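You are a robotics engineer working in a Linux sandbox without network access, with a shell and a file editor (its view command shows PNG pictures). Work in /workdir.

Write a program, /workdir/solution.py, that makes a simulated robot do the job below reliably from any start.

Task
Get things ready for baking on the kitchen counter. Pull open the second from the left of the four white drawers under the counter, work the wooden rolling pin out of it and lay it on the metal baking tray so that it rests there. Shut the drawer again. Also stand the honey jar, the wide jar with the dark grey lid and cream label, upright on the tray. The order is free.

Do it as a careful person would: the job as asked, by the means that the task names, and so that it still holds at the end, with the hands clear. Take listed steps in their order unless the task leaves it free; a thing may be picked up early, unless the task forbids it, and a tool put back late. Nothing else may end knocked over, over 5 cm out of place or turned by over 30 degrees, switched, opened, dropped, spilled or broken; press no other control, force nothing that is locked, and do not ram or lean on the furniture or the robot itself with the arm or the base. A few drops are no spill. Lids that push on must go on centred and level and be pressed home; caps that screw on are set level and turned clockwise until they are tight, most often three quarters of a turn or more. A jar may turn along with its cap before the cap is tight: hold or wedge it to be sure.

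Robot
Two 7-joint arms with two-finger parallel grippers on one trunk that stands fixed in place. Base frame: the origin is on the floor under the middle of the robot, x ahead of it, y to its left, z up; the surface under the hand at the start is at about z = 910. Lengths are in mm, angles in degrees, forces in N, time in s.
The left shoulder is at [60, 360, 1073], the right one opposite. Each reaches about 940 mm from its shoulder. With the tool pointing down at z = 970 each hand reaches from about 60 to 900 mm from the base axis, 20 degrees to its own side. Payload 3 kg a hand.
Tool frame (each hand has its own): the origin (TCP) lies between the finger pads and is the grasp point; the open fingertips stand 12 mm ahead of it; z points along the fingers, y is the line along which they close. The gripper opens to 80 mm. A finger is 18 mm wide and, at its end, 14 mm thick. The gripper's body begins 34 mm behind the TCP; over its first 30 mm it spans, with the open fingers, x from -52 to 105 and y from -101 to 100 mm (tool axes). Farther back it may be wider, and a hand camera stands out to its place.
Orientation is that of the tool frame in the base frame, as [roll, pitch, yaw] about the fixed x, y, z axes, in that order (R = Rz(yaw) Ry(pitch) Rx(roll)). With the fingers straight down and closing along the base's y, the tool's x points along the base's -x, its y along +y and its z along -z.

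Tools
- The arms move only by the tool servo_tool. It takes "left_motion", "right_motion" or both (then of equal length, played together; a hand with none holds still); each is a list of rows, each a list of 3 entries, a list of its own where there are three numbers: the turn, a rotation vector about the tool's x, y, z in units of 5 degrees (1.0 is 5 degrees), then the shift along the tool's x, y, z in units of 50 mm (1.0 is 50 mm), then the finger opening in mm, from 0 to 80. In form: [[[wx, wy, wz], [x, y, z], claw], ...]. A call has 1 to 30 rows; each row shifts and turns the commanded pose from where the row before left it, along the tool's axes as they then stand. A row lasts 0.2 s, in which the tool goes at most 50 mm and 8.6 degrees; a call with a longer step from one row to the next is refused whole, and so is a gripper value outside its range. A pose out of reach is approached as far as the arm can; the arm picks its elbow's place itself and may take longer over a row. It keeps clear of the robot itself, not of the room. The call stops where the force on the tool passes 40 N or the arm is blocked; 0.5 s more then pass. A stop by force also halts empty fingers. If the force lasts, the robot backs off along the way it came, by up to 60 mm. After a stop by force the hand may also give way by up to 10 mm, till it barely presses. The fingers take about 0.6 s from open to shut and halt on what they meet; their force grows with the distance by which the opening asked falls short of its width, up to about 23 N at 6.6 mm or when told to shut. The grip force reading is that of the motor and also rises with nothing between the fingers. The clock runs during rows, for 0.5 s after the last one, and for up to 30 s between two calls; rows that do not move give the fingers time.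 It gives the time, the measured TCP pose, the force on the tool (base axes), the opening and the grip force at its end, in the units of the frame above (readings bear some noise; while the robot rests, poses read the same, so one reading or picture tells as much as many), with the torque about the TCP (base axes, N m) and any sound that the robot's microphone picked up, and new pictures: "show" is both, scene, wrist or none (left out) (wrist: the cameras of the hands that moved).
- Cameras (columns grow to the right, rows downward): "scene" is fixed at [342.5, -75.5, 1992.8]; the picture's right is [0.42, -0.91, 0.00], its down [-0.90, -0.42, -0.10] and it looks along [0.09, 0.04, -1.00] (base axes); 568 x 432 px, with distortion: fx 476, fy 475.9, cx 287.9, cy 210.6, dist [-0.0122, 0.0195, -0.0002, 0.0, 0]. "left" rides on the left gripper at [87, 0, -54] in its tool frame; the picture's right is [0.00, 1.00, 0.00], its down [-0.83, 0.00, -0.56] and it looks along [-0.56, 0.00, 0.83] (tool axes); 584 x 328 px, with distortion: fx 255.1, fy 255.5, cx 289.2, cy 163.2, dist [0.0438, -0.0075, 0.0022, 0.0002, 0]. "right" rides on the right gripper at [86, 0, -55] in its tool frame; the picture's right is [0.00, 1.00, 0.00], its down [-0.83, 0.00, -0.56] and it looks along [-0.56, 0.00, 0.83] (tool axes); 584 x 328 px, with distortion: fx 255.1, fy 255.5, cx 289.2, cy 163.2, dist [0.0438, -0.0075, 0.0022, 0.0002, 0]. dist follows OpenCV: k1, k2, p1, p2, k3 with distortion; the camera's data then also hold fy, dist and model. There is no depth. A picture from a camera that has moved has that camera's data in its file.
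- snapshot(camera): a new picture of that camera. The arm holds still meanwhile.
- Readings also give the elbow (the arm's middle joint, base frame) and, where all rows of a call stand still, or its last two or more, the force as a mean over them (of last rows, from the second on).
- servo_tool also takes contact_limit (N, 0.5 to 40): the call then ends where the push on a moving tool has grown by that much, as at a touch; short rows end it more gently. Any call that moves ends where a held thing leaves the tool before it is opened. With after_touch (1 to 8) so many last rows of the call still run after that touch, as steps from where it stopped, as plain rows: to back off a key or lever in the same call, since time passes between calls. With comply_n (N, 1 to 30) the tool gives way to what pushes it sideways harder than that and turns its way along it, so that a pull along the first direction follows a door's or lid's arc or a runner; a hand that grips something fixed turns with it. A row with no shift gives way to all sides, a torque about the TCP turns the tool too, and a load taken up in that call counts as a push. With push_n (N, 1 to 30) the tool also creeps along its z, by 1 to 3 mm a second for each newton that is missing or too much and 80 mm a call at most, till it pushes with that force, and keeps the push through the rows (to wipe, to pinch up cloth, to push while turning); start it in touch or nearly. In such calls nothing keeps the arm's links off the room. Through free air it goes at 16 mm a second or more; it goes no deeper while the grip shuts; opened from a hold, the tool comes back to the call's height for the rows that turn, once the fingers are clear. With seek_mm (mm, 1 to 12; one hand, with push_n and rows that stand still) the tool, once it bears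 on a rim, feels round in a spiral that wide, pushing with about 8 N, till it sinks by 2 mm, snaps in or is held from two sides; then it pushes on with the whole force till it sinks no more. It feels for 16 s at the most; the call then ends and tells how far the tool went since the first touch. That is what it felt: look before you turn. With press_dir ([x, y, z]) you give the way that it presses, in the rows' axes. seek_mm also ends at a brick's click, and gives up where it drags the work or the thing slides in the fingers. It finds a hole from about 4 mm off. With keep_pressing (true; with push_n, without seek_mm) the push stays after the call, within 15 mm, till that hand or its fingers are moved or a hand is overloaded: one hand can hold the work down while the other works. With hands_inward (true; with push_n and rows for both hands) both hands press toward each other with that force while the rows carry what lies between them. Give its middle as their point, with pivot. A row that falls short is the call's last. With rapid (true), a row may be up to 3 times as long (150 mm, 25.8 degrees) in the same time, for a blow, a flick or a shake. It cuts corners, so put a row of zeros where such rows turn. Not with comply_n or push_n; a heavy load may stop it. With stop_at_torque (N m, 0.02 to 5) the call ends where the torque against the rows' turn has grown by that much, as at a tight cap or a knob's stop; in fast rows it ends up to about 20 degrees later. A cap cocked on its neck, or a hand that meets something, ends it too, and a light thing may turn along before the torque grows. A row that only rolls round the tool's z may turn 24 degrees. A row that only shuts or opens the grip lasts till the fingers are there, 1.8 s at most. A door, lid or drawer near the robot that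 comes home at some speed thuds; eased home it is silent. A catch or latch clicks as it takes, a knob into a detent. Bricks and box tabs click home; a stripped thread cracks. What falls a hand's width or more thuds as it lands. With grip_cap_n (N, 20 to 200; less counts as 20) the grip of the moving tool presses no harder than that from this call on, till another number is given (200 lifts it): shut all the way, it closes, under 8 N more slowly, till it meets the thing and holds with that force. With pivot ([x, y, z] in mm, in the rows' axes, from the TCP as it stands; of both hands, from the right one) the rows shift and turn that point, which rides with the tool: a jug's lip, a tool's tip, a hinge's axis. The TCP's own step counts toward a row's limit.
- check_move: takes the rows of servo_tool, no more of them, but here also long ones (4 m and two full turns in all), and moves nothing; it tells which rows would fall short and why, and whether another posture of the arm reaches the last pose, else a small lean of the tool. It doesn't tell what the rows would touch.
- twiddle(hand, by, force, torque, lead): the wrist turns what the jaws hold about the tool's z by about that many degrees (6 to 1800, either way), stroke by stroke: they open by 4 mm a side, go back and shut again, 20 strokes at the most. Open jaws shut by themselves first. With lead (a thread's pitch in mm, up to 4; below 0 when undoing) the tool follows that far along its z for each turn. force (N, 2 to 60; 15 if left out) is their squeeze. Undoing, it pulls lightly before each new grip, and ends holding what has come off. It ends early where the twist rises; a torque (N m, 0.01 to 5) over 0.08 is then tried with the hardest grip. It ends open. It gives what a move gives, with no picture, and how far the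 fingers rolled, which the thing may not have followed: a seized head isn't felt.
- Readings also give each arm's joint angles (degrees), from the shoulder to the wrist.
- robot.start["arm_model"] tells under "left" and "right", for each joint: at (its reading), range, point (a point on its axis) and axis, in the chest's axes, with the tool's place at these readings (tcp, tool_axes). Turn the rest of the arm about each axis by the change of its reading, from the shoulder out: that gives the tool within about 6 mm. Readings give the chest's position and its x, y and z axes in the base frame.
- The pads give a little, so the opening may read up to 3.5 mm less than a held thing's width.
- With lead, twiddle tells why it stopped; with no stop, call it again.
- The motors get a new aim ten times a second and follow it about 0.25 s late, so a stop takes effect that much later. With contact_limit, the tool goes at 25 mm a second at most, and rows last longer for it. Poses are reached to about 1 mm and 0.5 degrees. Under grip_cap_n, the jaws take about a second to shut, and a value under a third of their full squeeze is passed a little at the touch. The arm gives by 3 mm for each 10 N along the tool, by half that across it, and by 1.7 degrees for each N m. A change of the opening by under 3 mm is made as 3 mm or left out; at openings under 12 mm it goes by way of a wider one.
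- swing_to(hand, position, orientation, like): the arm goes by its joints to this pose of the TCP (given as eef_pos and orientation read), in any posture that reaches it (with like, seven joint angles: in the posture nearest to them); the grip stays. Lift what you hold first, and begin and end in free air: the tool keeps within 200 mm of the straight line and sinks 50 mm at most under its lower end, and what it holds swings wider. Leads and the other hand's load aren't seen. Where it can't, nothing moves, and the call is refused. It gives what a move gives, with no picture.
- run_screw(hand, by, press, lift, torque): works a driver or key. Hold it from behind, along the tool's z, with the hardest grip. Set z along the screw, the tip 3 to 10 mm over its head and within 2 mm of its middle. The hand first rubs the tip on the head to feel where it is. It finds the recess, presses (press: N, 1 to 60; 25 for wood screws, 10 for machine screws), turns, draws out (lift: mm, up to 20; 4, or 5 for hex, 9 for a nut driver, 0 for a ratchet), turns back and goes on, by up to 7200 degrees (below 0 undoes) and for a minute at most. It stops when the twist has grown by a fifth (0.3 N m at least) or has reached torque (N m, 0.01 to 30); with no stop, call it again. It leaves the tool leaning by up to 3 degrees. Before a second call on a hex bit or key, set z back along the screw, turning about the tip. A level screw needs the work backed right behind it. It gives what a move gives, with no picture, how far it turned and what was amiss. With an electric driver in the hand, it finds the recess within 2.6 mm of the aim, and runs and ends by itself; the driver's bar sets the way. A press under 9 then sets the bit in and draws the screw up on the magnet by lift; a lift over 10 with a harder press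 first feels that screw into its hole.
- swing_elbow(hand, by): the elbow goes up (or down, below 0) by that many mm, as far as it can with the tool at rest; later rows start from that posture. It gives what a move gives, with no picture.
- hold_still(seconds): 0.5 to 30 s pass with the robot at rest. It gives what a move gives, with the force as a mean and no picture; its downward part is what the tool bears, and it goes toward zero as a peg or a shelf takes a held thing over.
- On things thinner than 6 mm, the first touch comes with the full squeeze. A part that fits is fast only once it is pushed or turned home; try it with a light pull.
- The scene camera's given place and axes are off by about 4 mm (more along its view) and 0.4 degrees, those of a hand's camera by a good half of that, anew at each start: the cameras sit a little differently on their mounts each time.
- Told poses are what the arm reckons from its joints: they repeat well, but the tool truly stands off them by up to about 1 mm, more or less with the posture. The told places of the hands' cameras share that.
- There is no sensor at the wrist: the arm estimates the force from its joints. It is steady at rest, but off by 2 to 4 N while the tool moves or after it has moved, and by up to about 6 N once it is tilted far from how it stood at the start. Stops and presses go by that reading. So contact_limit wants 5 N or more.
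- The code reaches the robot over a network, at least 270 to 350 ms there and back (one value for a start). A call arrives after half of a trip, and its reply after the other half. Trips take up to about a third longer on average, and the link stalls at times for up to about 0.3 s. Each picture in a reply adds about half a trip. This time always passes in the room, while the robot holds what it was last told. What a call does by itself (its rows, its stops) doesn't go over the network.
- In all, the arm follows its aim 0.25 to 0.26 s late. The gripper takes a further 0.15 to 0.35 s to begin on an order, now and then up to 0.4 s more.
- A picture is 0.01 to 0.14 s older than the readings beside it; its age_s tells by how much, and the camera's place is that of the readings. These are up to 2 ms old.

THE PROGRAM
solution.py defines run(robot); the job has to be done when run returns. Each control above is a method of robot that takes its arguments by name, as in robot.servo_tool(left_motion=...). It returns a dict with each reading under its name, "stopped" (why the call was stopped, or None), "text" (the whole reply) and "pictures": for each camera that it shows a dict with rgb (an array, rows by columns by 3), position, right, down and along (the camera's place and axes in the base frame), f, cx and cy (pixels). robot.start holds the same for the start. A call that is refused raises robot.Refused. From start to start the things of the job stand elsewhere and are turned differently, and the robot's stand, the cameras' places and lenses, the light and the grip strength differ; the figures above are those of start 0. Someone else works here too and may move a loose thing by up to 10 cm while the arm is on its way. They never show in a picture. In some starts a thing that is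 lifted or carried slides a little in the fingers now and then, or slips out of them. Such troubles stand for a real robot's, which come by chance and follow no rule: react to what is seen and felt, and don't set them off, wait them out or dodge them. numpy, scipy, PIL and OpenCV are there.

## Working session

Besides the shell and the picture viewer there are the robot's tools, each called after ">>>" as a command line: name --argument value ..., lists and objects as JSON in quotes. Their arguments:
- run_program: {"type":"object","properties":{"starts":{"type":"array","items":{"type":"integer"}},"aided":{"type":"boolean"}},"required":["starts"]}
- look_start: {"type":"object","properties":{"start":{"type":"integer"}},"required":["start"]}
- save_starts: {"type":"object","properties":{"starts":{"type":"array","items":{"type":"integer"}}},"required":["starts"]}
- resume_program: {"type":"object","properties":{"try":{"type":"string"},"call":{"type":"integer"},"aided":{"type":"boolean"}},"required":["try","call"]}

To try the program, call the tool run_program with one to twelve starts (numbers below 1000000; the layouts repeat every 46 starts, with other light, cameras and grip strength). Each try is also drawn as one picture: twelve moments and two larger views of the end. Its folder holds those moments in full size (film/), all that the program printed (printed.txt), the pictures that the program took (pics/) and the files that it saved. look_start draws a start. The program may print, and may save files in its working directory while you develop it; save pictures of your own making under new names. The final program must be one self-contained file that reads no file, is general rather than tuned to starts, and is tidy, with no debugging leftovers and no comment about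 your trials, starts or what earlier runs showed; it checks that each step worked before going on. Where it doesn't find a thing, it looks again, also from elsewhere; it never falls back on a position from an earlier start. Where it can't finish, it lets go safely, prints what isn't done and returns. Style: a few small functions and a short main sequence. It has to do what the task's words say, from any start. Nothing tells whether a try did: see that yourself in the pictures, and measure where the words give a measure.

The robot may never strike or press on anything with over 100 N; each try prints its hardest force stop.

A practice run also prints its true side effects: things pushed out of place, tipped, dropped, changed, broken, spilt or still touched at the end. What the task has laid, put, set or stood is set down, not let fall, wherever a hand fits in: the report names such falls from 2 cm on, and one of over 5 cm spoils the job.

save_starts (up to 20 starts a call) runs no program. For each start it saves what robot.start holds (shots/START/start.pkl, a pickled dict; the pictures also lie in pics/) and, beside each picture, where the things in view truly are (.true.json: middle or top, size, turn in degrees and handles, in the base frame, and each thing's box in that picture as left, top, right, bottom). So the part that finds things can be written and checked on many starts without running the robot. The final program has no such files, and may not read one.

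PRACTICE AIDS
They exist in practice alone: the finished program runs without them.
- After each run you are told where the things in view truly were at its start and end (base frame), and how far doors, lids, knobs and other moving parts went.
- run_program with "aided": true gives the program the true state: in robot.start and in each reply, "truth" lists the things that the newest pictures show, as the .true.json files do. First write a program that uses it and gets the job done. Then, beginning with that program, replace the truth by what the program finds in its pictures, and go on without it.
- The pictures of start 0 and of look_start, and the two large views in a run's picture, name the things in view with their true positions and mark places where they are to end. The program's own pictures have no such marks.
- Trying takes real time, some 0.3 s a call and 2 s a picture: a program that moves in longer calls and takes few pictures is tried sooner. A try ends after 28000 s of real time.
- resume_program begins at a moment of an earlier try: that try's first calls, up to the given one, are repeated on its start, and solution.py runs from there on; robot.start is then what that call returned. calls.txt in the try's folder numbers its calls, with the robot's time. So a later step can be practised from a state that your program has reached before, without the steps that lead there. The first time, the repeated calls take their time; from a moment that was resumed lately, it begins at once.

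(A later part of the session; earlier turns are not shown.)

```bash
cd /workdir && ls && wc -l p1.py p2.py p3.py && cat p3.py
```

```text
col.py
dev.py
devlib.py
e1.py
e10.py
e11.py
e12.py
e13.py
e14.py
e15.py
e16.py
e17.py
e2.py
e3.py
e4.py
e5.py
e6.py
e7.py
e8.py
e9.py
geo.py
kin.py
lg.py
lst.py
mk.sh
mk2.sh
mont.py
p1.py
p1_020.py
p1_024.py
p1_029.py
p1_031.py
p2.py
p2_024.py
p2_029.py
p2_031.py
p3.py
p3_020.py
p3_024.py
p3_029.py
p3_031.py
pics
pv.py
runs
sh.py
shim.py
shots
shp.py
sol_032.py
solution.py
start0
t1.py
t10.py
t11.py
t12.py
t13.py
t14.py
t15.py
t16.py
t17.py
t18.py
t19.py
t2.py
t20.py
t21.py
t22.py
t23.py
t24.py
t25.py
t26.py
t27.py
t28.py
t29.py
t3.py
t30.py
t31.py
t32.py
t4.py
t5.py
t6.py
t7.py
t8.py
t9.py
tidy1.py
tidy2.py
tidy3.py
tr.py
v
watch.pkl
  308 p1.py
  107 p2.py
  644 p3.py
 1059 total


# ---------------------------------------------------------------- the kitchen

class Kitchen:
    """The arms, and what is known of where things are."""

    def __init__(self, robot):
        self.robot, self.arms = robot, [Arm(robot, 'right'), Arm(robot, 'left')]
        self.cabinet = self.tray = self.jar = self.pin = self.cooker = None
        self.opening, self.pin_taken, self.failures = 0., False, 0

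    @property
    def drawer(self):
        return self.cabinet.shifted(-self.opening, 0)

    def by_distance(self, place):
        return sorted(self.arms, key=lambda arm: arm.distance(place))

    def other(self, arm):
        return self.arms[1 - self.arms.index(arm)]

    def overhang(self, half_width=125, middle=0):
        """How far the tray, or the pin on it, juts out over that stretch of the drawer."""
        points = self.tray.spread(lattice(np.linspace(-150, 150, 31), np.linspace(-110, 110, 23), [0]))
        if self.pin:
            points = np.r_[points, self.pin.spread(lattice(np.linspace(-PIN_HALF, PIN_HALF, 37), [-20, 20], [0]))]
        x, y, _ = self.cabinet.local(points).T
        return -x[abs(y - middle) < half_width].min(initial=0)

    def jar_is_on_tray(self):
        return self.jar is not None and (abs(self.tray.local([*self.jar, 0])[:2]) < TRAY_HALF - JAR_RADIUS).all()


def withdraw(kitchen, arm):
    """Bring the hand up into free air: in front of the counter if it is below its top, else back along the fingers."""
    (position, axes), cabinet = arm.pose, kitchen.cabinet
    if position[2] < COUNTER_TOP:
        x, y, z = cabinet.local(position)
        x = min(x, -75 - .7 * kitchen.overhang())
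        arm.move((position + 45 * UP if axes[2, 2] < -.85 else cabinet(x, y, z + 45), axes), step=12)
        arm.move((cabinet(x, y, max(z + 45, 850)), axes), (cabinet(x, y, 1140), tool(cabinet.yaw)), step=30)
    elif position[2] < 1120:
        position = position - 90 * axes[:, 2]
        arm.move((position, axes), step=20)
        arm.move((arm.within_reach(np.r_[position[:2], 1200], 700), axes))


def let_go(arm):
    """Let the shut fingers settle, set down the jar or the pin if they still hold one, and open them."""
    arm.grip(0)
    if arm.gap > 36:
        position, axes = arm.pose
        arm.move((position - 150 * UP, axes), step=4, contact_limit=6)
    if arm.gap > 5:
        arm.grip(min(80, arm.gap + 18))


def clear_hands(kitchen):
    for arm in kitchen.arms:
        if arm.claw == 0 and arm.gap > 5:
            let_go(arm)
        withdraw(kitchen, arm)
    for arm in kitchen.arms:
        arm.park()


def locate_cabinet(kitchen):
    """Look at the drawer fronts with both hands; in doubt, face the counter squarely and look again."""
    for arm in kitchen.arms:
        place = np.array([290., 300. * arm.side, 1130.])
        arm.move((place + [60, 0, 90], tool(0)), (place, tool(0, 8)))
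    for spread in (250, 100, 400, None):
        cabinet, sure = find_cabinet([arm.look() for arm in kitchen.arms])
        if sure:
            kitchen.cabinet = cabinet
            return
        if spread is None:
            raise Trouble('the drawers were not found')
        for arm in kitchen.arms:
            x, y, _ = cabinet.local([330., 330. * arm.side, 0])
            x = np.clip(x - 60, -380, -230)
            y = max(y * arm.side, spread - 100) * arm.side
            arm.aim(cabinet(x, y, 1190), cabinet(0, y, COUNTER_UNDERSIDE + 40))


def survey(kitchen):
    """Find the tray, the jar and the cooker from above, with both hands if need be; give the views of the tray."""
    cabinet, views = kitchen.cabinet, []
    for arm in kitchen.by_distance(cabinet(300, -150)):
        kitchen.other(arm).park()
        for x, y, ahead in ((-50, -150, 260), (20, -200, 400), (20, -430, 400)):
            arm.aim(cabinet(x, y, 1310), cabinet(x + ahead, y, COUNTER_TOP), 720)
            views.append(arm.look())
        tray, fit = find_tray(views[::3], cabinet)
        note('tray', fit)
        kitchen.jar, kitchen.cooker = find_jar(views, cabinet), find_cooker(views[-2:], cabinet)
        if fit > .5 and kitchen.jar is not None:
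            break
    if fit < .4:
        raise Trouble('the tray was not found')
    kitchen.tray = tray
    return views[::3]


def watch_tray(kitchen, helper):
    """Post the free hand where it sees the tray past the working arm."""
    helper.park()
    middle = kitchen.cabinet.local(kitchen.tray.origin)
    helper.aim(kitchen.cabinet(40, middle[1] + 480 * helper.side, 1350), kitchen.tray(0, 0, COUNTER_TOP), 580)


def tray_has_moved(kitchen, arm, load):
    """Look at the tray with the free hand, and take its new place if that is more than a slanted view can err by."""
    hand, held = lattice([-55, 110], [-105, 105], [-30, -260]), lattice([-load, load], [-28, 28], [-45, 45])
    views = [kitchen.other(arm).look(arm.boxes(hand, held))]
    tray, fit = find_tray(views, kitchen.cabinet, kitchen.tray.origin)
    _, former_fit = refine_tray(views, kitchen.tray, 5)
    note('tray', fit, former_fit)
    if fit > former_fit + .1 and np.linalg.norm(tray.origin - kitchen.tray.origin) > 25:
        kitchen.tray = tray
    return kitchen.tray is tray


def crowding(kitchen, poses):
    """How much the hand at these poses crowds the counter, the drawer, the tray and the jar; 0 if it is well clear."""
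    hand = np.r_[lattice([-32, 32], np.linspace(-101, 101, 7), [-34, -67, -100]), ring(45, -140, 8), ring(45, -190, 8),
                 lattice([-52, 105], [-22, 22], [-40, -70]), lattice([0], [-44, 44], [12, -12])]
    points = np.concatenate([position + hand @ axes.T for position, axes in poses])
    walls = -DRAWER_HALF_WIDTH - 12, DRAWER_HALF_WIDTH
    boxes = [(kitchen.cabinet, (0, -900, COUNTER_UNDERSIDE), (700, 900, COUNTER_TOP)),
             (kitchen.drawer, (FRONT_X, -FRONT_WIDTH / 2, 0), (DRAWER_INSIDE_X, FRONT_WIDTH / 2, DRAWER_PANEL_TOP)),
             *[(kitchen.drawer, (FRONT_X, y, 0), (400, y + 12, DRAWER_WALL_TOP)) for y in walls],
             (kitchen.tray, (*-TRAY_HALF, COUNTER_TOP), (*TRAY_HALF, TRAY_RIM))]
    if kitchen.jar is not None:
        boxes.append((Frame(*kitchen.jar, 0), (-JAR_RADIUS, -JAR_RADIUS, COUNTER_TOP),
                      (JAR_RADIUS, JAR_RADIUS, TRAY_FLOOR + JAR_HEIGHT)))
    gaps = [np.maximum(low - frame.local(points), frame.local(points) - high).max(1) for frame, low, high in boxes]
    return np.sum(np.maximum(12 - np.array(gaps), 0) ** 2)


def check_grip(arm, width, name):
    if abs(arm.gap - width) > 8:
        raise Trouble(f'the {name} is not in the hand')


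def set_down(arm, pose, highest):
    """Lower what the hand holds toward the pose till it touches, which must be under the given height."""
    arm.move(pose, step=2, contact_limit=6)
    if arm.pose[0][2] > highest:
        raise Trouble('something is in the way below the hand')


# ---------------------------------------------------------------- the jar

JAR_GRIP_Z, JAR_LIFT = COUNTER_TOP + JAR_HEIGHT - 11, 42


def at_jar(spot, heading, tilt, lift=0., back=0.):
    """The pose that holds the jar by its lid over the spot, or that stands back from there along the fingers."""
    axes = tool(heading, tilt, 180)
    return Frame(*spot, heading)(-3, 0, JAR_GRIP_Z + lift) - back * axes[:, 2], axes


def cooker_clearance(kitchen, spot, heading, tilt):
    if kitchen.cooker is None:
        return np.inf
    position, axes = at_jar(spot, heading, tilt)
    hand = position + lattice([-25, 25], [-101, 101], [-34, -65, -100]) @ axes.T
    return np.linalg.norm(hand[:, :2] - kitchen.cooker, axis=1).min() - COOKER_RADIUS


def jar_heading(kitchen, arm, spot, tilt):
    """A heading within reach from which the hand gets to the spot clear of the cooker; None if there is none."""
    straight = bearing(spot - arm.shoulder[:2])

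    def cost(heading):
        return abs(heading - straight) - 9 * min(cooker_clearance(kitchen, spot, heading, tilt), 5)
    for heading in sorted(straight + np.arange(-60, 61, 4), key=cost):
        way = [at_jar(spot, heading, *pose) for pose in ((tilt, 5, 75), (tilt + 5,), (tilt,))]
        if arm.reaches(*way, at_jar(arm.within_reach(spot, arm.EASY_REACH), heading, tilt, JAR_LIFT)):
            note('heading', straight, heading, tilt, cooker_clearance(kitchen, spot, heading, tilt))
            return heading
    return None


def follow_jar(kitchen, arm):
    """Look at the jar from the hand that is near it, and give the spot at which that hand can hold it."""
    spot = find_jar([arm.look()], kitchen.cabinet, kitchen.jar)
    if spot is None:
        raise Trouble('the jar is not where it was')
    kitchen.jar = spot
    if arm.distance(spot) > arm.REACH + 10:
        raise Trouble('the jar is out of reach')
    return arm.within_reach(spot, arm.REACH)


def pick_jar(kitchen, arm, tilt):
    arm.claw = 80
    arm.swing(*at_jar(kitchen.jar, bearing(kitchen.jar - arm.shoulder[:2]), tilt, 110, 200), arm.REACHING_POSTURE)
    spot = follow_jar(kitchen, arm)
    heading = jar_heading(kitchen, arm, spot, tilt)
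    if heading is None:
        raise Trouble('the jar is out of reach')
    arm.go(at_jar(spot, heading, tilt, 50, 140), at_jar(spot, heading, tilt, 5, 75), step=30)
    former, spot = spot, follow_jar(kitchen, arm)
    if np.linalg.norm(spot - former) > 25:
        raise Trouble('the jar was moved')
    arm.go(at_jar(spot, heading, tilt, 0, 55), at_jar(spot, heading, tilt), step=5, contact_limit=7)
    arm.grip(0)
    check_grip(arm, 2 * JAR_RADIUS, 'jar')
    retreat = arm.within_reach(spot, arm.EASY_REACH), Frame(*spot, heading)(-70, 0)[:2]
    arm.go(*[at_jar(place, heading, tilt, JAR_LIFT) for place in retreat], step=12)


def jar_corner(kitchen, arm, tilt):
    """The tray's corner for the jar, away from the drawer to leave the pin's way free, and the heading there."""
    tray, cabinet = kitchen.tray, kitchen.cabinet
    away = -np.sign(tray.local(cabinet(*PIN_TURNING_PLACE))[1])
    inward = np.sign(tray.axes[:, 0] @ cabinet(1, -.2) - tray.axes[:, 0] @ cabinet.origin)
    for side, end in itertools.product((away, -away), (inward, -inward)):
        corner = tray(92 * end, 54 * side)[:2]
        heading = jar_heading(kitchen, arm, corner, tilt)
        if heading is not None and cooker_clearance(kitchen, corner, heading, tilt) > 0:
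            return corner, heading
    raise Trouble('the tray is out of reach')


def put_jar(kitchen, arm, tilt):
    for _ in range(3):
        corner, heading = jar_corner(kitchen, arm, tilt)
        arm.go(at_jar(corner, heading, tilt, JAR_LIFT), step=18)
        if not tray_has_moved(kitchen, arm, JAR_RADIUS):
            break
    set_down(arm, at_jar(corner, heading, tilt, -2), JAR_GRIP_Z + 22)
    check_grip(arm, 2 * JAR_RADIUS, 'jar')
    arm.grip(80)
    arm.go(at_jar(corner, heading, tilt, 10, 70), step=12)
    kitchen.jar = corner
    follow_jar(kitchen, arm)


def stand_jar(kitchen):
    survey(kitchen)
    if kitchen.jar is None:
        raise Trouble('the jar was not found')
    arm, helper = kitchen.by_distance(kitchen.jar)
    tilt = np.interp(arm.distance(kitchen.jar), (650, 900), (38, 58))
    watch_tray(kitchen, helper)
    pick_jar(kitchen, arm, tilt)
    put_jar(kitchen, arm, tilt)
    if not kitchen.jar_is_on_tray():
        raise Trouble('the jar is not on the tray')


# ---------------------------------------------------------------- the drawer

KNOB_WIDTH, HOOK_Z, FINGER_HALF, SHUT_WITHIN = 27, 814, 9, 11


def knob_way(kitchen, opening, lean):
    """The way from above the counter's edge down to the knob; under the edge the hand has to lie flatter."""
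    cabinet, tilt = kitchen.cabinet, np.interp(opening, (0, 60), (58, 42))
    x = min(-opening - 5, -80 - .7 * kitchen.overhang())
    places = (x, 0, 1140), (x, 0, 970), [x, 0, KNOB_Z] + 45 * turn('x', -lean) @ UP, (-opening, 0, KNOB_Z)
    return [(cabinet(*place), cabinet.axes @ turn('x', -lean * part) @ tool(0, tilt * part))
            for place, part in zip(places, (0, .3, .85, 1))]


def slide_by_knob(kitchen, target):
    """Take the knob, slide the drawer to the target opening, and let go. The farther arm's wrist has more play."""
    def at_knob(opening):
        return knob_way(kitchen, opening, lean)[-1]
    clear_hands(kitchen)
    arms = kitchen.by_distance(kitchen.cabinet.origin)[::1 if kitchen.failures % 2 else -1]
    for arm, lean in [(arm, -size * arm.side) for size in (30, 15, 0) for arm in arms]:
        if arm.reaches(*knob_way(kitchen, kitchen.opening, lean), at_knob(60), *knob_way(kitchen, target, lean)[::-1]):
            break
    else:
        raise Trouble('the knob is out of reach')
    note('knob', arm.name, lean)
    arm.claw = 56
    arm.go(*knob_way(kitchen, kitchen.opening, lean)[:3])
    if kitchen.opening == 0:
        kitchen.cabinet = refine_cabinet(arm.look(), kitchen.cabinet) or kitchen.cabinet
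    arm.move(at_knob(kitchen.opening), step=5, contact_limit=8)
    arm.grip(0)
    check_grip(arm, KNOB_WIDTH, 'knob')
    if target > 0:
        arm.move(at_knob(max(60, kitchen.opening)), at_knob(target), step=10)
    else:
        arm.move(at_knob(min(60, kitchen.opening)), at_knob(min(20, kitchen.opening)), step=10)
        arm.move(at_knob(-13), step=2, contact_limit=15 + 6 * kitchen.failures)
    check_grip(arm, KNOB_WIDTH, 'knob')
    kitchen.opening = max(-kitchen.cabinet.local(arm.pose[0])[0], 0)
    arm.grip(56)
    way = knob_way(kitchen, kitchen.opening, lean)[2::-1]
    arm.move(way[0], step=15)
    arm.move(*way[1:])


def slide_by_edge(kitchen, target):
    """Slide the open drawer on by the top edge of its front, with the shut fingers behind it or before it."""
    cabinet, outward = kitchen.cabinet, target > kitchen.opening
    touch, clear = (DRAWER_PANEL_X + FINGER_HALF, 18) if outward else (FRONT_X - FINGER_HALF, -18)
    start, end = touch - kitchen.opening + clear, touch - target
    places = (start, 1100), (start, 850), (start, HOOK_Z), (end, HOOK_Z), (end + clear, HOOK_Z), (end + clear, 930)
    clear_hands(kitchen)
    for y, arm in itertools.product((0, -60, 60, -120, 120), kitchen.by_distance(cabinet.origin)[::-1]):
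        way = [(cabinet(x, y, z), tool(cabinet.yaw)) for x, z in places]
        if arm.reaches(*way):
            break
    else:
        raise Trouble("the drawer's edge is out of reach")
< truncated lines 409-426 >
...hang())
    if kitchen.opening < part - 8:
        slide_by_knob(kitchen, part)
    if kitchen.opening < part - 8:
        raise Trouble('the drawer did not open')
    if kitchen.opening < widest - 12:
        slide_by_edge(kitchen, widest)


def shut_drawer(kitchen):
    part = max(120, 85 + kitchen.overhang(230))
    if kitchen.opening > part + 30:
        slide_by_edge(kitchen, part)
    if kitchen.opening > 0:
        slide_by_knob(kitchen, 0)
    if kitchen.opening > SHUT_WITHIN:
        raise Trouble('the drawer did not shut')


# ---------------------------------------------------------------- the pin

PIN_Z, PIN_FRONTMOST, HAND_FRONTMOST, HAND_TILT = DRAWER_FLOOR + BARREL_RADIUS, 236, 175, 8
PIN_CARRY_Z, PIN_TURNING_PLACE, PIN_PASSING_PLACE, WRIST_ROOM = 990, (-80, 0), (130, 0), 60


def at_pin(frame, middle, yaw=0., pitch=0., roll=0., along=0., rise=2.):
    """The pose astride the pin's barrel, `along` it from its middle and `rise` back from its axis."""
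    axes = frame.axes @ turn('z', yaw) @ turn('y', pitch) @ turn('x', roll)
    return frame(*middle) + axes @ [along, 0, rise], axes @ tool(0, HAND_TILT)


def wrist_room(kitchen, arm):
    """How far the wrist's middle stays from the counter's edge and the tray while the hand is at the pin's middle.

    The wrist stands off from the hand toward its arm's side; in a tightly folded arm it swings on toward the counter.
    """
    swing = np.interp(arm.distance(kitchen.drawer(PIN_FRONTMOST, 0)), (420, 520), (40, -15))
    return kitchen.opening - PIN_FRONTMOST - swing - kitchen.overhang(70, 85 * arm.side)


def see_pin_in_drawer(kitchen, arm):
    """The middle and the yaw of the pin on the drawer's floor, seen from over its middle or else from the sides."""
    drawer = kitchen.drawer
    for y in (0, -60, 60):
        views = []
        for z, tilt in ((1000, -10), (890, 0)):
            arm.go((drawer(170, y, z), tool(drawer.yaw, tilt)))
            views.append(arm.look())
        pin, value = find_pin(views, drawer, (205, 335, 10), (-102, 102, 6), (PIN_Z, PIN_Z, 1), (-36, 36, 3))
        note('pin', *pin, value)
        if value > .55:
            return pin[:3], pin[3]
    raise Trouble('the pin was not found in the drawer')


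def rake_pin(kitchen, arm, middle, yaw, along):
    """Bring a pin that lies too near a wall for the hand toward the drawer's middle, between half-open fingers.

    Where no finger fits between the two, the tip bears on the barrel behind its top and rolls it off the wall.
    """
    drawer, spot = kitchen.drawer, middle + along * pin_axis(yaw)
    roll = np.clip(.4 * spot[1], -30, 30)
    arm.claw = np.clip(2 * ((DRAWER_HALF_WIDTH - abs(spot[1]) - 4) / np.cos(np.radians(roll)) - 14), 36, 54)
    arm.go(*[at_pin(drawer, spot + up * UP, yaw, roll=roll, rise=45) for up in (100, 0)], step=25)
    if arm.move(at_pin(drawer, spot, yaw, roll=roll, rise=13), step=3, contact_limit=6):
        arm.move(at_pin(drawer, spot * [1, 0, 1], yaw, rise=10), step=4, contact_limit=20)
    else:
        (position, axes), inward = arm.pose, -np.sign(spot[1]) * drawer.axes[:, 1]
        arm.move(*[(position + shift * inward - 3 * UP, axes) for shift in (4, 40)], step=3, contact_limit=25)
    position, axes = arm.pose
    arm.go((position - 40 * axes[:, 2], axes), step=10)


def take_pin(kitchen, arm):
    """Work the pin straight, to the front and the middle of the drawer, till it can be held where it balances."""
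    drawer, opening = kitchen.drawer, kitchen.opening
    spare = min(opening - PIN_FRONTMOST - kitchen.overhang(160) - 85, wrist_room(kitchen, arm) - WRIST_ROOM)
    for _ in range(10):
        arm.claw = 66
        middle, yaw = see_pin_in_drawer(kitchen, arm)
        sin, cos = abs(np.sin(np.radians(yaw))), np.cos(np.radians(yaw))
        grip_limit = min(PIN_FRONTMOST + max(spare, 0), opening - 50 - 70 * sin)
        entry_limit = min(grip_limit, opening - kitchen.overhang() - 52 - 70 * sin)
        along, entry = [(np.clip(middle[0], HAND_FRONTMOST, x) - middle[0]) / cos for x in (grip_limit, entry_limit)]
        side = (middle + along * pin_axis(yaw))[1]
        if abs(side) > 26:
            rake_pin(kitchen, arm, middle, yaw, entry)
            continue
        arm.go(at_pin(drawer, middle + 70 * UP, yaw, roll=.4 * side, along=entry, rise=35),
               at_pin(drawer, middle, yaw, roll=.4 * side, along=along, rise=35), step=25)
        arm.go(at_pin(drawer, middle, yaw, roll=.4 * side, along=along), step=4, contact_limit=8)
        arm.grip(0)
        kitchen.pin_taken = True
        check_grip(arm, 2 * BARREL_RADIUS, 'pin')
        x = max(PIN_FRONTMOST, HAND_FRONTMOST - along)
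        arm.go(at_pin(drawer, [x, 0, PIN_Z + 2], along=along), step=8)
        if along > -6 or (middle[0] - x < 5 and along > -16):
            return along
        arm.grip(60)
        arm.go(at_pin(drawer, [x, 0, PIN_Z], along=along, rise=40), step=10)
    raise Trouble('the pin could not be worked into reach')


def way_out(kitchen, along):
    """Lift the pin, tip its front up and draw it out between the drawer's front and the counter's edge."""
    drawer, under_edge = kitchen.drawer, COUNTER_UNDERSIDE - BARREL_RADIUS - 7
    y = min((0, 65, -65), key=lambda y: max(kitchen.overhang(110, y), kitchen.opening - PIN_FRONTMOST - 58))
    slope = (DRAWER_PANEL_TOP + BARREL_RADIUS + 11 - under_edge) / (kitchen.opening - DRAWER_PANEL_X)
    pitch, clear = np.degrees(np.arctan(slope)), kitchen.opening - PIN_HALF - kitchen.overhang(30, y) - 16
    lifted = [at_pin(drawer, [PIN_FRONTMOST, side, 798], pitch=3, along=along) for side in (0, y)]
    slanted = [at_pin(drawer, [x, y, under_edge + slope * (kitchen.opening - x)], pitch=pitch, along=along)
               for x in (PIN_FRONTMOST, clear)]
    return [*lifted, *slanted, at_pin(drawer, [clear, y, PIN_CARRY_Z], along=along)]


def way_to_tray(kitchen, arm, along, roll):
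    """From over the drawer to the tray's long side across from the jar, ending with the handles on the rim."""
    tray, cabinet = kitchen.tray, kitchen.cabinet
    start = tray.local(cabinet(*PIN_TURNING_PLACE))
    jar = tray.local([*kitchen.jar, 0]) if kitchen.jar_is_on_tray() else -start
    x, y, _ = cabinet.local(tray(-8 * np.sign(jar[0]), -44 * np.sign(jar[1])))
    yaw = (tray.yaw - cabinet.yaw + 90 + 15 * arm.side) % 180 - 90 - 15 * arm.side
    height = PIN_CARRY_Z if start[1] * np.sign(jar[1]) < 10 else COUNTER_TOP + JAR_HEIGHT + 50
    roll *= -np.sign(cabinet.shifted(x, y, yaw).local(arm.shoulder)[1])
    places = (*PIN_TURNING_PLACE, height), (x, y, height), (x, y, TRAY_RIM + HANDLE_RADIUS - 12)
    return [at_pin(cabinet, place, yaw, roll=roll, along=along) for place in places]


def pin_plan(kitchen):
    """The arm that can take the pin all the way while the other watches, and its hand's lean at the tray."""
    for roll, arm in itertools.product((0, 12), kitchen.by_distance(kitchen.cabinet(-300, 0))[::-1]):
        down = [at_pin(kitchen.drawer, [PIN_FRONTMOST, 0, z]) for z in (1000, PIN_Z)]
        way = *down, *way_out(kitchen, 0), *way_to_tray(kitchen, arm, 0, roll)
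        if arm.reaches(*way):
            watch_tray(kitchen, kitchen.other(arm))
            if arm.reaches(*way):
                note('pin plan', arm.name, roll)
                return arm, roll
            kitchen.other(arm).park()
    raise Trouble('the tray is out of reach with the pin')


def pin_on_tray(kitchen, views):
    """The pin's frame if the views show it lying on the tray, else None."""
    pin, value = find_pin(views, kitchen.tray, (-50, 50, 10), (-84, 84, 6), (942, 942, 1), (-30, 30, 3))
    note('pin on tray', *pin, value)
    return kitchen.tray.shifted(*pin[[0, 1, 3]]) if value > .6 else None


def draw_pin_out(kitchen, arm):
    """Bring the pin from the drawer's floor up into free air; where it catches, take it back over the floor."""
    along = take_pin(kitchen, arm)
    way = way_out(kitchen, along)
    if not arm.move(*way[:-1], step=5, contact_limit=12):
        if arm.gap > 2 * BARREL_RADIUS - 8:
            arm.move(way[0], step=5, contact_limit=12)
        raise Trouble('the pin did not come out of the drawer')
    arm.go(way[-1], step=20)
    return along


def set_pin_down(kitchen, arm, pose):
    """Lower the pin till it rests, a little before the pose, and let go of it."""
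    set_down(arm, pose, pose[0][2] + 30)
    check_grip(arm, 2 * BARREL_RADIUS, 'pin')
    arm.grip(58)
    position, axes = arm.pose
    arm.go((position + 40 * UP, axes), step=8)
    withdraw(kitchen, arm)


def pin_over_drawer(kitchen):
    """The pin's place and the views of it if it rests on the drawer's walls or its front, else None."""
    drawer, views = kitchen.drawer, []
    clear_hands(kitchen)
    arm = kitchen.by_distance(drawer.origin)[1]
    for y in (-90, 0, 90):
        arm.aim(drawer(70, y, 1180), drawer(200, y / 3, 800))
        views.append(arm.look())
    arm.park()
    spans = (70, 326, 16), (-96, 96, 12), (PIN_Z, DRAWER_PANEL_TOP, 20), (-90, 84, 6), (-24, 24, 8)
    place, value = find_pin(views, drawer, *spans, margin=6)
    note('fallen in drawer', *place, value)
    return (place, views) if value > .42 and place[2] > PIN_Z + 15 else None


def pin_on_counter(kitchen):
    """The pin's place in the drawer's frame and the views of it if it lies on the counter or the tray, else None."""
    views = survey(kitchen)
    spans = (kitchen.opening - 20, kitchen.opening + 400, 14), (-480, 300, 14), (940, 940, 1), (-90, 84, 6)
    place, value = find_pin(views, kitchen.drawer, *spans, margin=6)
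    note('fallen on counter', *place, value)
    clear_hands(kitchen)
    return (place, views) if value > .75 else None


def pass_pin(kitchen, helper):
    """Have the helper fetch the pin and lay it across the drawer's walls, where the other hand has room to take it."""
    clear_hands(kitchen)
    along = draw_pin_out(kitchen, helper)
    for yaw in (90 * helper.side, -90 * helper.side):
        heights = PIN_CARRY_Z, DRAWER_WALL_TOP + 40, DRAWER_WALL_TOP - 2
        way = [at_pin(kitchen.drawer, (*PIN_PASSING_PLACE, z), yaw, along=along) for z in heights]
        if helper.reaches(*way):
            break
    note('pass', helper.name, yaw)
    helper.go(*way[:-1], step=20)
    set_pin_down(kitchen, helper, way[-1])
    found = pin_over_drawer(kitchen)
    if found is None:
        raise Trouble('the pin does not lie across the drawer')
    watch_tray(kitchen, helper)
    return found


def way_to_pin(kitchen, place, flip, roll):
    yaw, pitch = place[3] + flip, -place[4] if flip else place[4]
    return [at_pin(kitchen.drawer, place[:3] + up * UP, yaw, pitch, roll, rise=rise)
            for up, rise in ((1050 - place[2], 50), (60, 50), (0, 50), (0, 3))]


def pick_up_pin(kitchen, arm, place, views):
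    """Take the pin by its middle where it lies, from the side with the most room, and lift it clear of the counter's edge."""
    def cost(grip):
        flip, roll = grip
        twist = (place[3] + flip + 180) % 360 - 180
        return crowding(kitchen, way_to_pin(kitchen, place, flip, roll)[1:]) + 2 * abs(roll) + abs(twist)
    grips = sorted(itertools.product((0, 180), range(-45, 46, 15)), key=cost)
    grip = next((grip for grip in grips if arm.reaches(*way_to_pin(kitchen, place, *grip))), None)
    if grip is None:
        raise Trouble('the pin is out of reach')
    note('grip', *grip, cost(grip), cost(grips[0]))
    arm.claw = 62
    for pose in way_to_pin(kitchen, place, *grip)[:2]:
        arm.go(pose, step=25)
        views.append(arm.look())
    nearby = [(middle - 2 * step, middle + 2 * step, step) for middle, step in zip(place, (6, 6, 6, 3, 3))]
    place, value = find_pin(views, kitchen.drawer, *nearby)
    note('near', *place, value)
    if value < .4:
        raise Trouble('the pin is not where it was')
    above, astride = way_to_pin(kitchen, place, *grip)[2:]
    arm.go(above, step=10)
    arm.move(astride, step=3, contact_limit=8)
    if np.linalg.norm(arm.pose[0] - astride[0]) > 11:
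        raise Trouble('the fingers did not get round the pin')
    arm.grip(0)
    check_grip(arm, 2 * BARREL_RADIUS, 'pin')
    tips = place[:3] + np.outer([-PIN_HALF, PIN_HALF], pin_axis(*place[3:]))
    back = max(tips[tips[:, 2] < COUNTER_TOP, 0].max(initial=0) + 25 + kitchen.overhang() - kitchen.opening, 0)
    (position, axes), top = arm.pose, max(1030, place[2] + 130)
    clear = position + kitchen.drawer.axes @ [-back, 0, 30 + .6 * back]
    arm.go((position + 30 * UP, axes), (clear, axes), step=5, contact_limit=12)
    arm.go((np.r_[clear[:2], top], axes), at_pin(kitchen.cabinet, (*PIN_TURNING_PLACE, top)), step=20)


def lay_pin(kitchen):
    found = (pin_on_counter(kitchen) or pin_over_drawer(kitchen)) if kitchen.pin_taken else None
    arm, roll = pin_plan(kitchen)
    helper, along = kitchen.other(arm), 0
    note('room', wrist_room(kitchen, arm), wrist_room(kitchen, helper))
    if not found and wrist_room(kitchen, arm) < min(WRIST_ROOM + 25 * kitchen.failures, wrist_room(kitchen, helper)):
        found = pass_pin(kitchen, helper)
    if found:
        pick_up_pin(kitchen, arm, *found)
    else:
        along = draw_pin_out(kitchen, arm)
    for _ in range(3):
        turned, over, down = way_to_tray(kitchen, arm, along, roll)
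        arm.go(turned, over, step=20)
        if not tray_has_moved(kitchen, arm, PIN_HALF + 20):
            break
    set_pin_down(kitchen, arm, down)
    kitchen.pin = pin_on_tray(kitchen, [helper.look(), arm.look()])
    if not kitchen.pin:
        raise Trouble('the pin is not on the tray')


# ---------------------------------------------------------------- the sequence

def check_result(kitchen):
    """Look over the counter once more, and name what is not as it should be."""
    pin = pin_on_tray(kitchen, survey(kitchen))
    faults = {'the jar does not stand on the tray': not kitchen.jar_is_on_tray(),
              'the rolling pin does not lie on the tray': pin is None,
              'the drawer is not shut': kitchen.opening > SHUT_WITHIN}
    if any(faults.values()):
        raise Trouble(', '.join(fault for fault, found in faults.items() if found))


def attempt(kitchen, step, tries):
    """Try a step till it works, and tell whether it did; the hands end clear."""
    for kitchen.failures in range(tries):
        try:
            step(kitchen)
            return True
        except (Trouble, kitchen.robot.Refused) as trouble:
            print(f'{step.__name__}: {trouble}')
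        finally:
            clear_hands(kitchen)
    return False


def run(robot):
    kitchen = Kitchen(robot)
    if attempt(kitchen, locate_cabinet, 2):
        attempt(kitchen, stand_jar, 6)
    if kitchen.tray is None:
        print('Not done: nothing was moved.')
        return
    if attempt(kitchen, open_drawer, 3) and attempt(kitchen, lay_pin, 6):
        attempt(kitchen, shut_drawer, 3)
    print('Done.' if attempt(kitchen, check_result, 2) else 'Not done: see above.')
```

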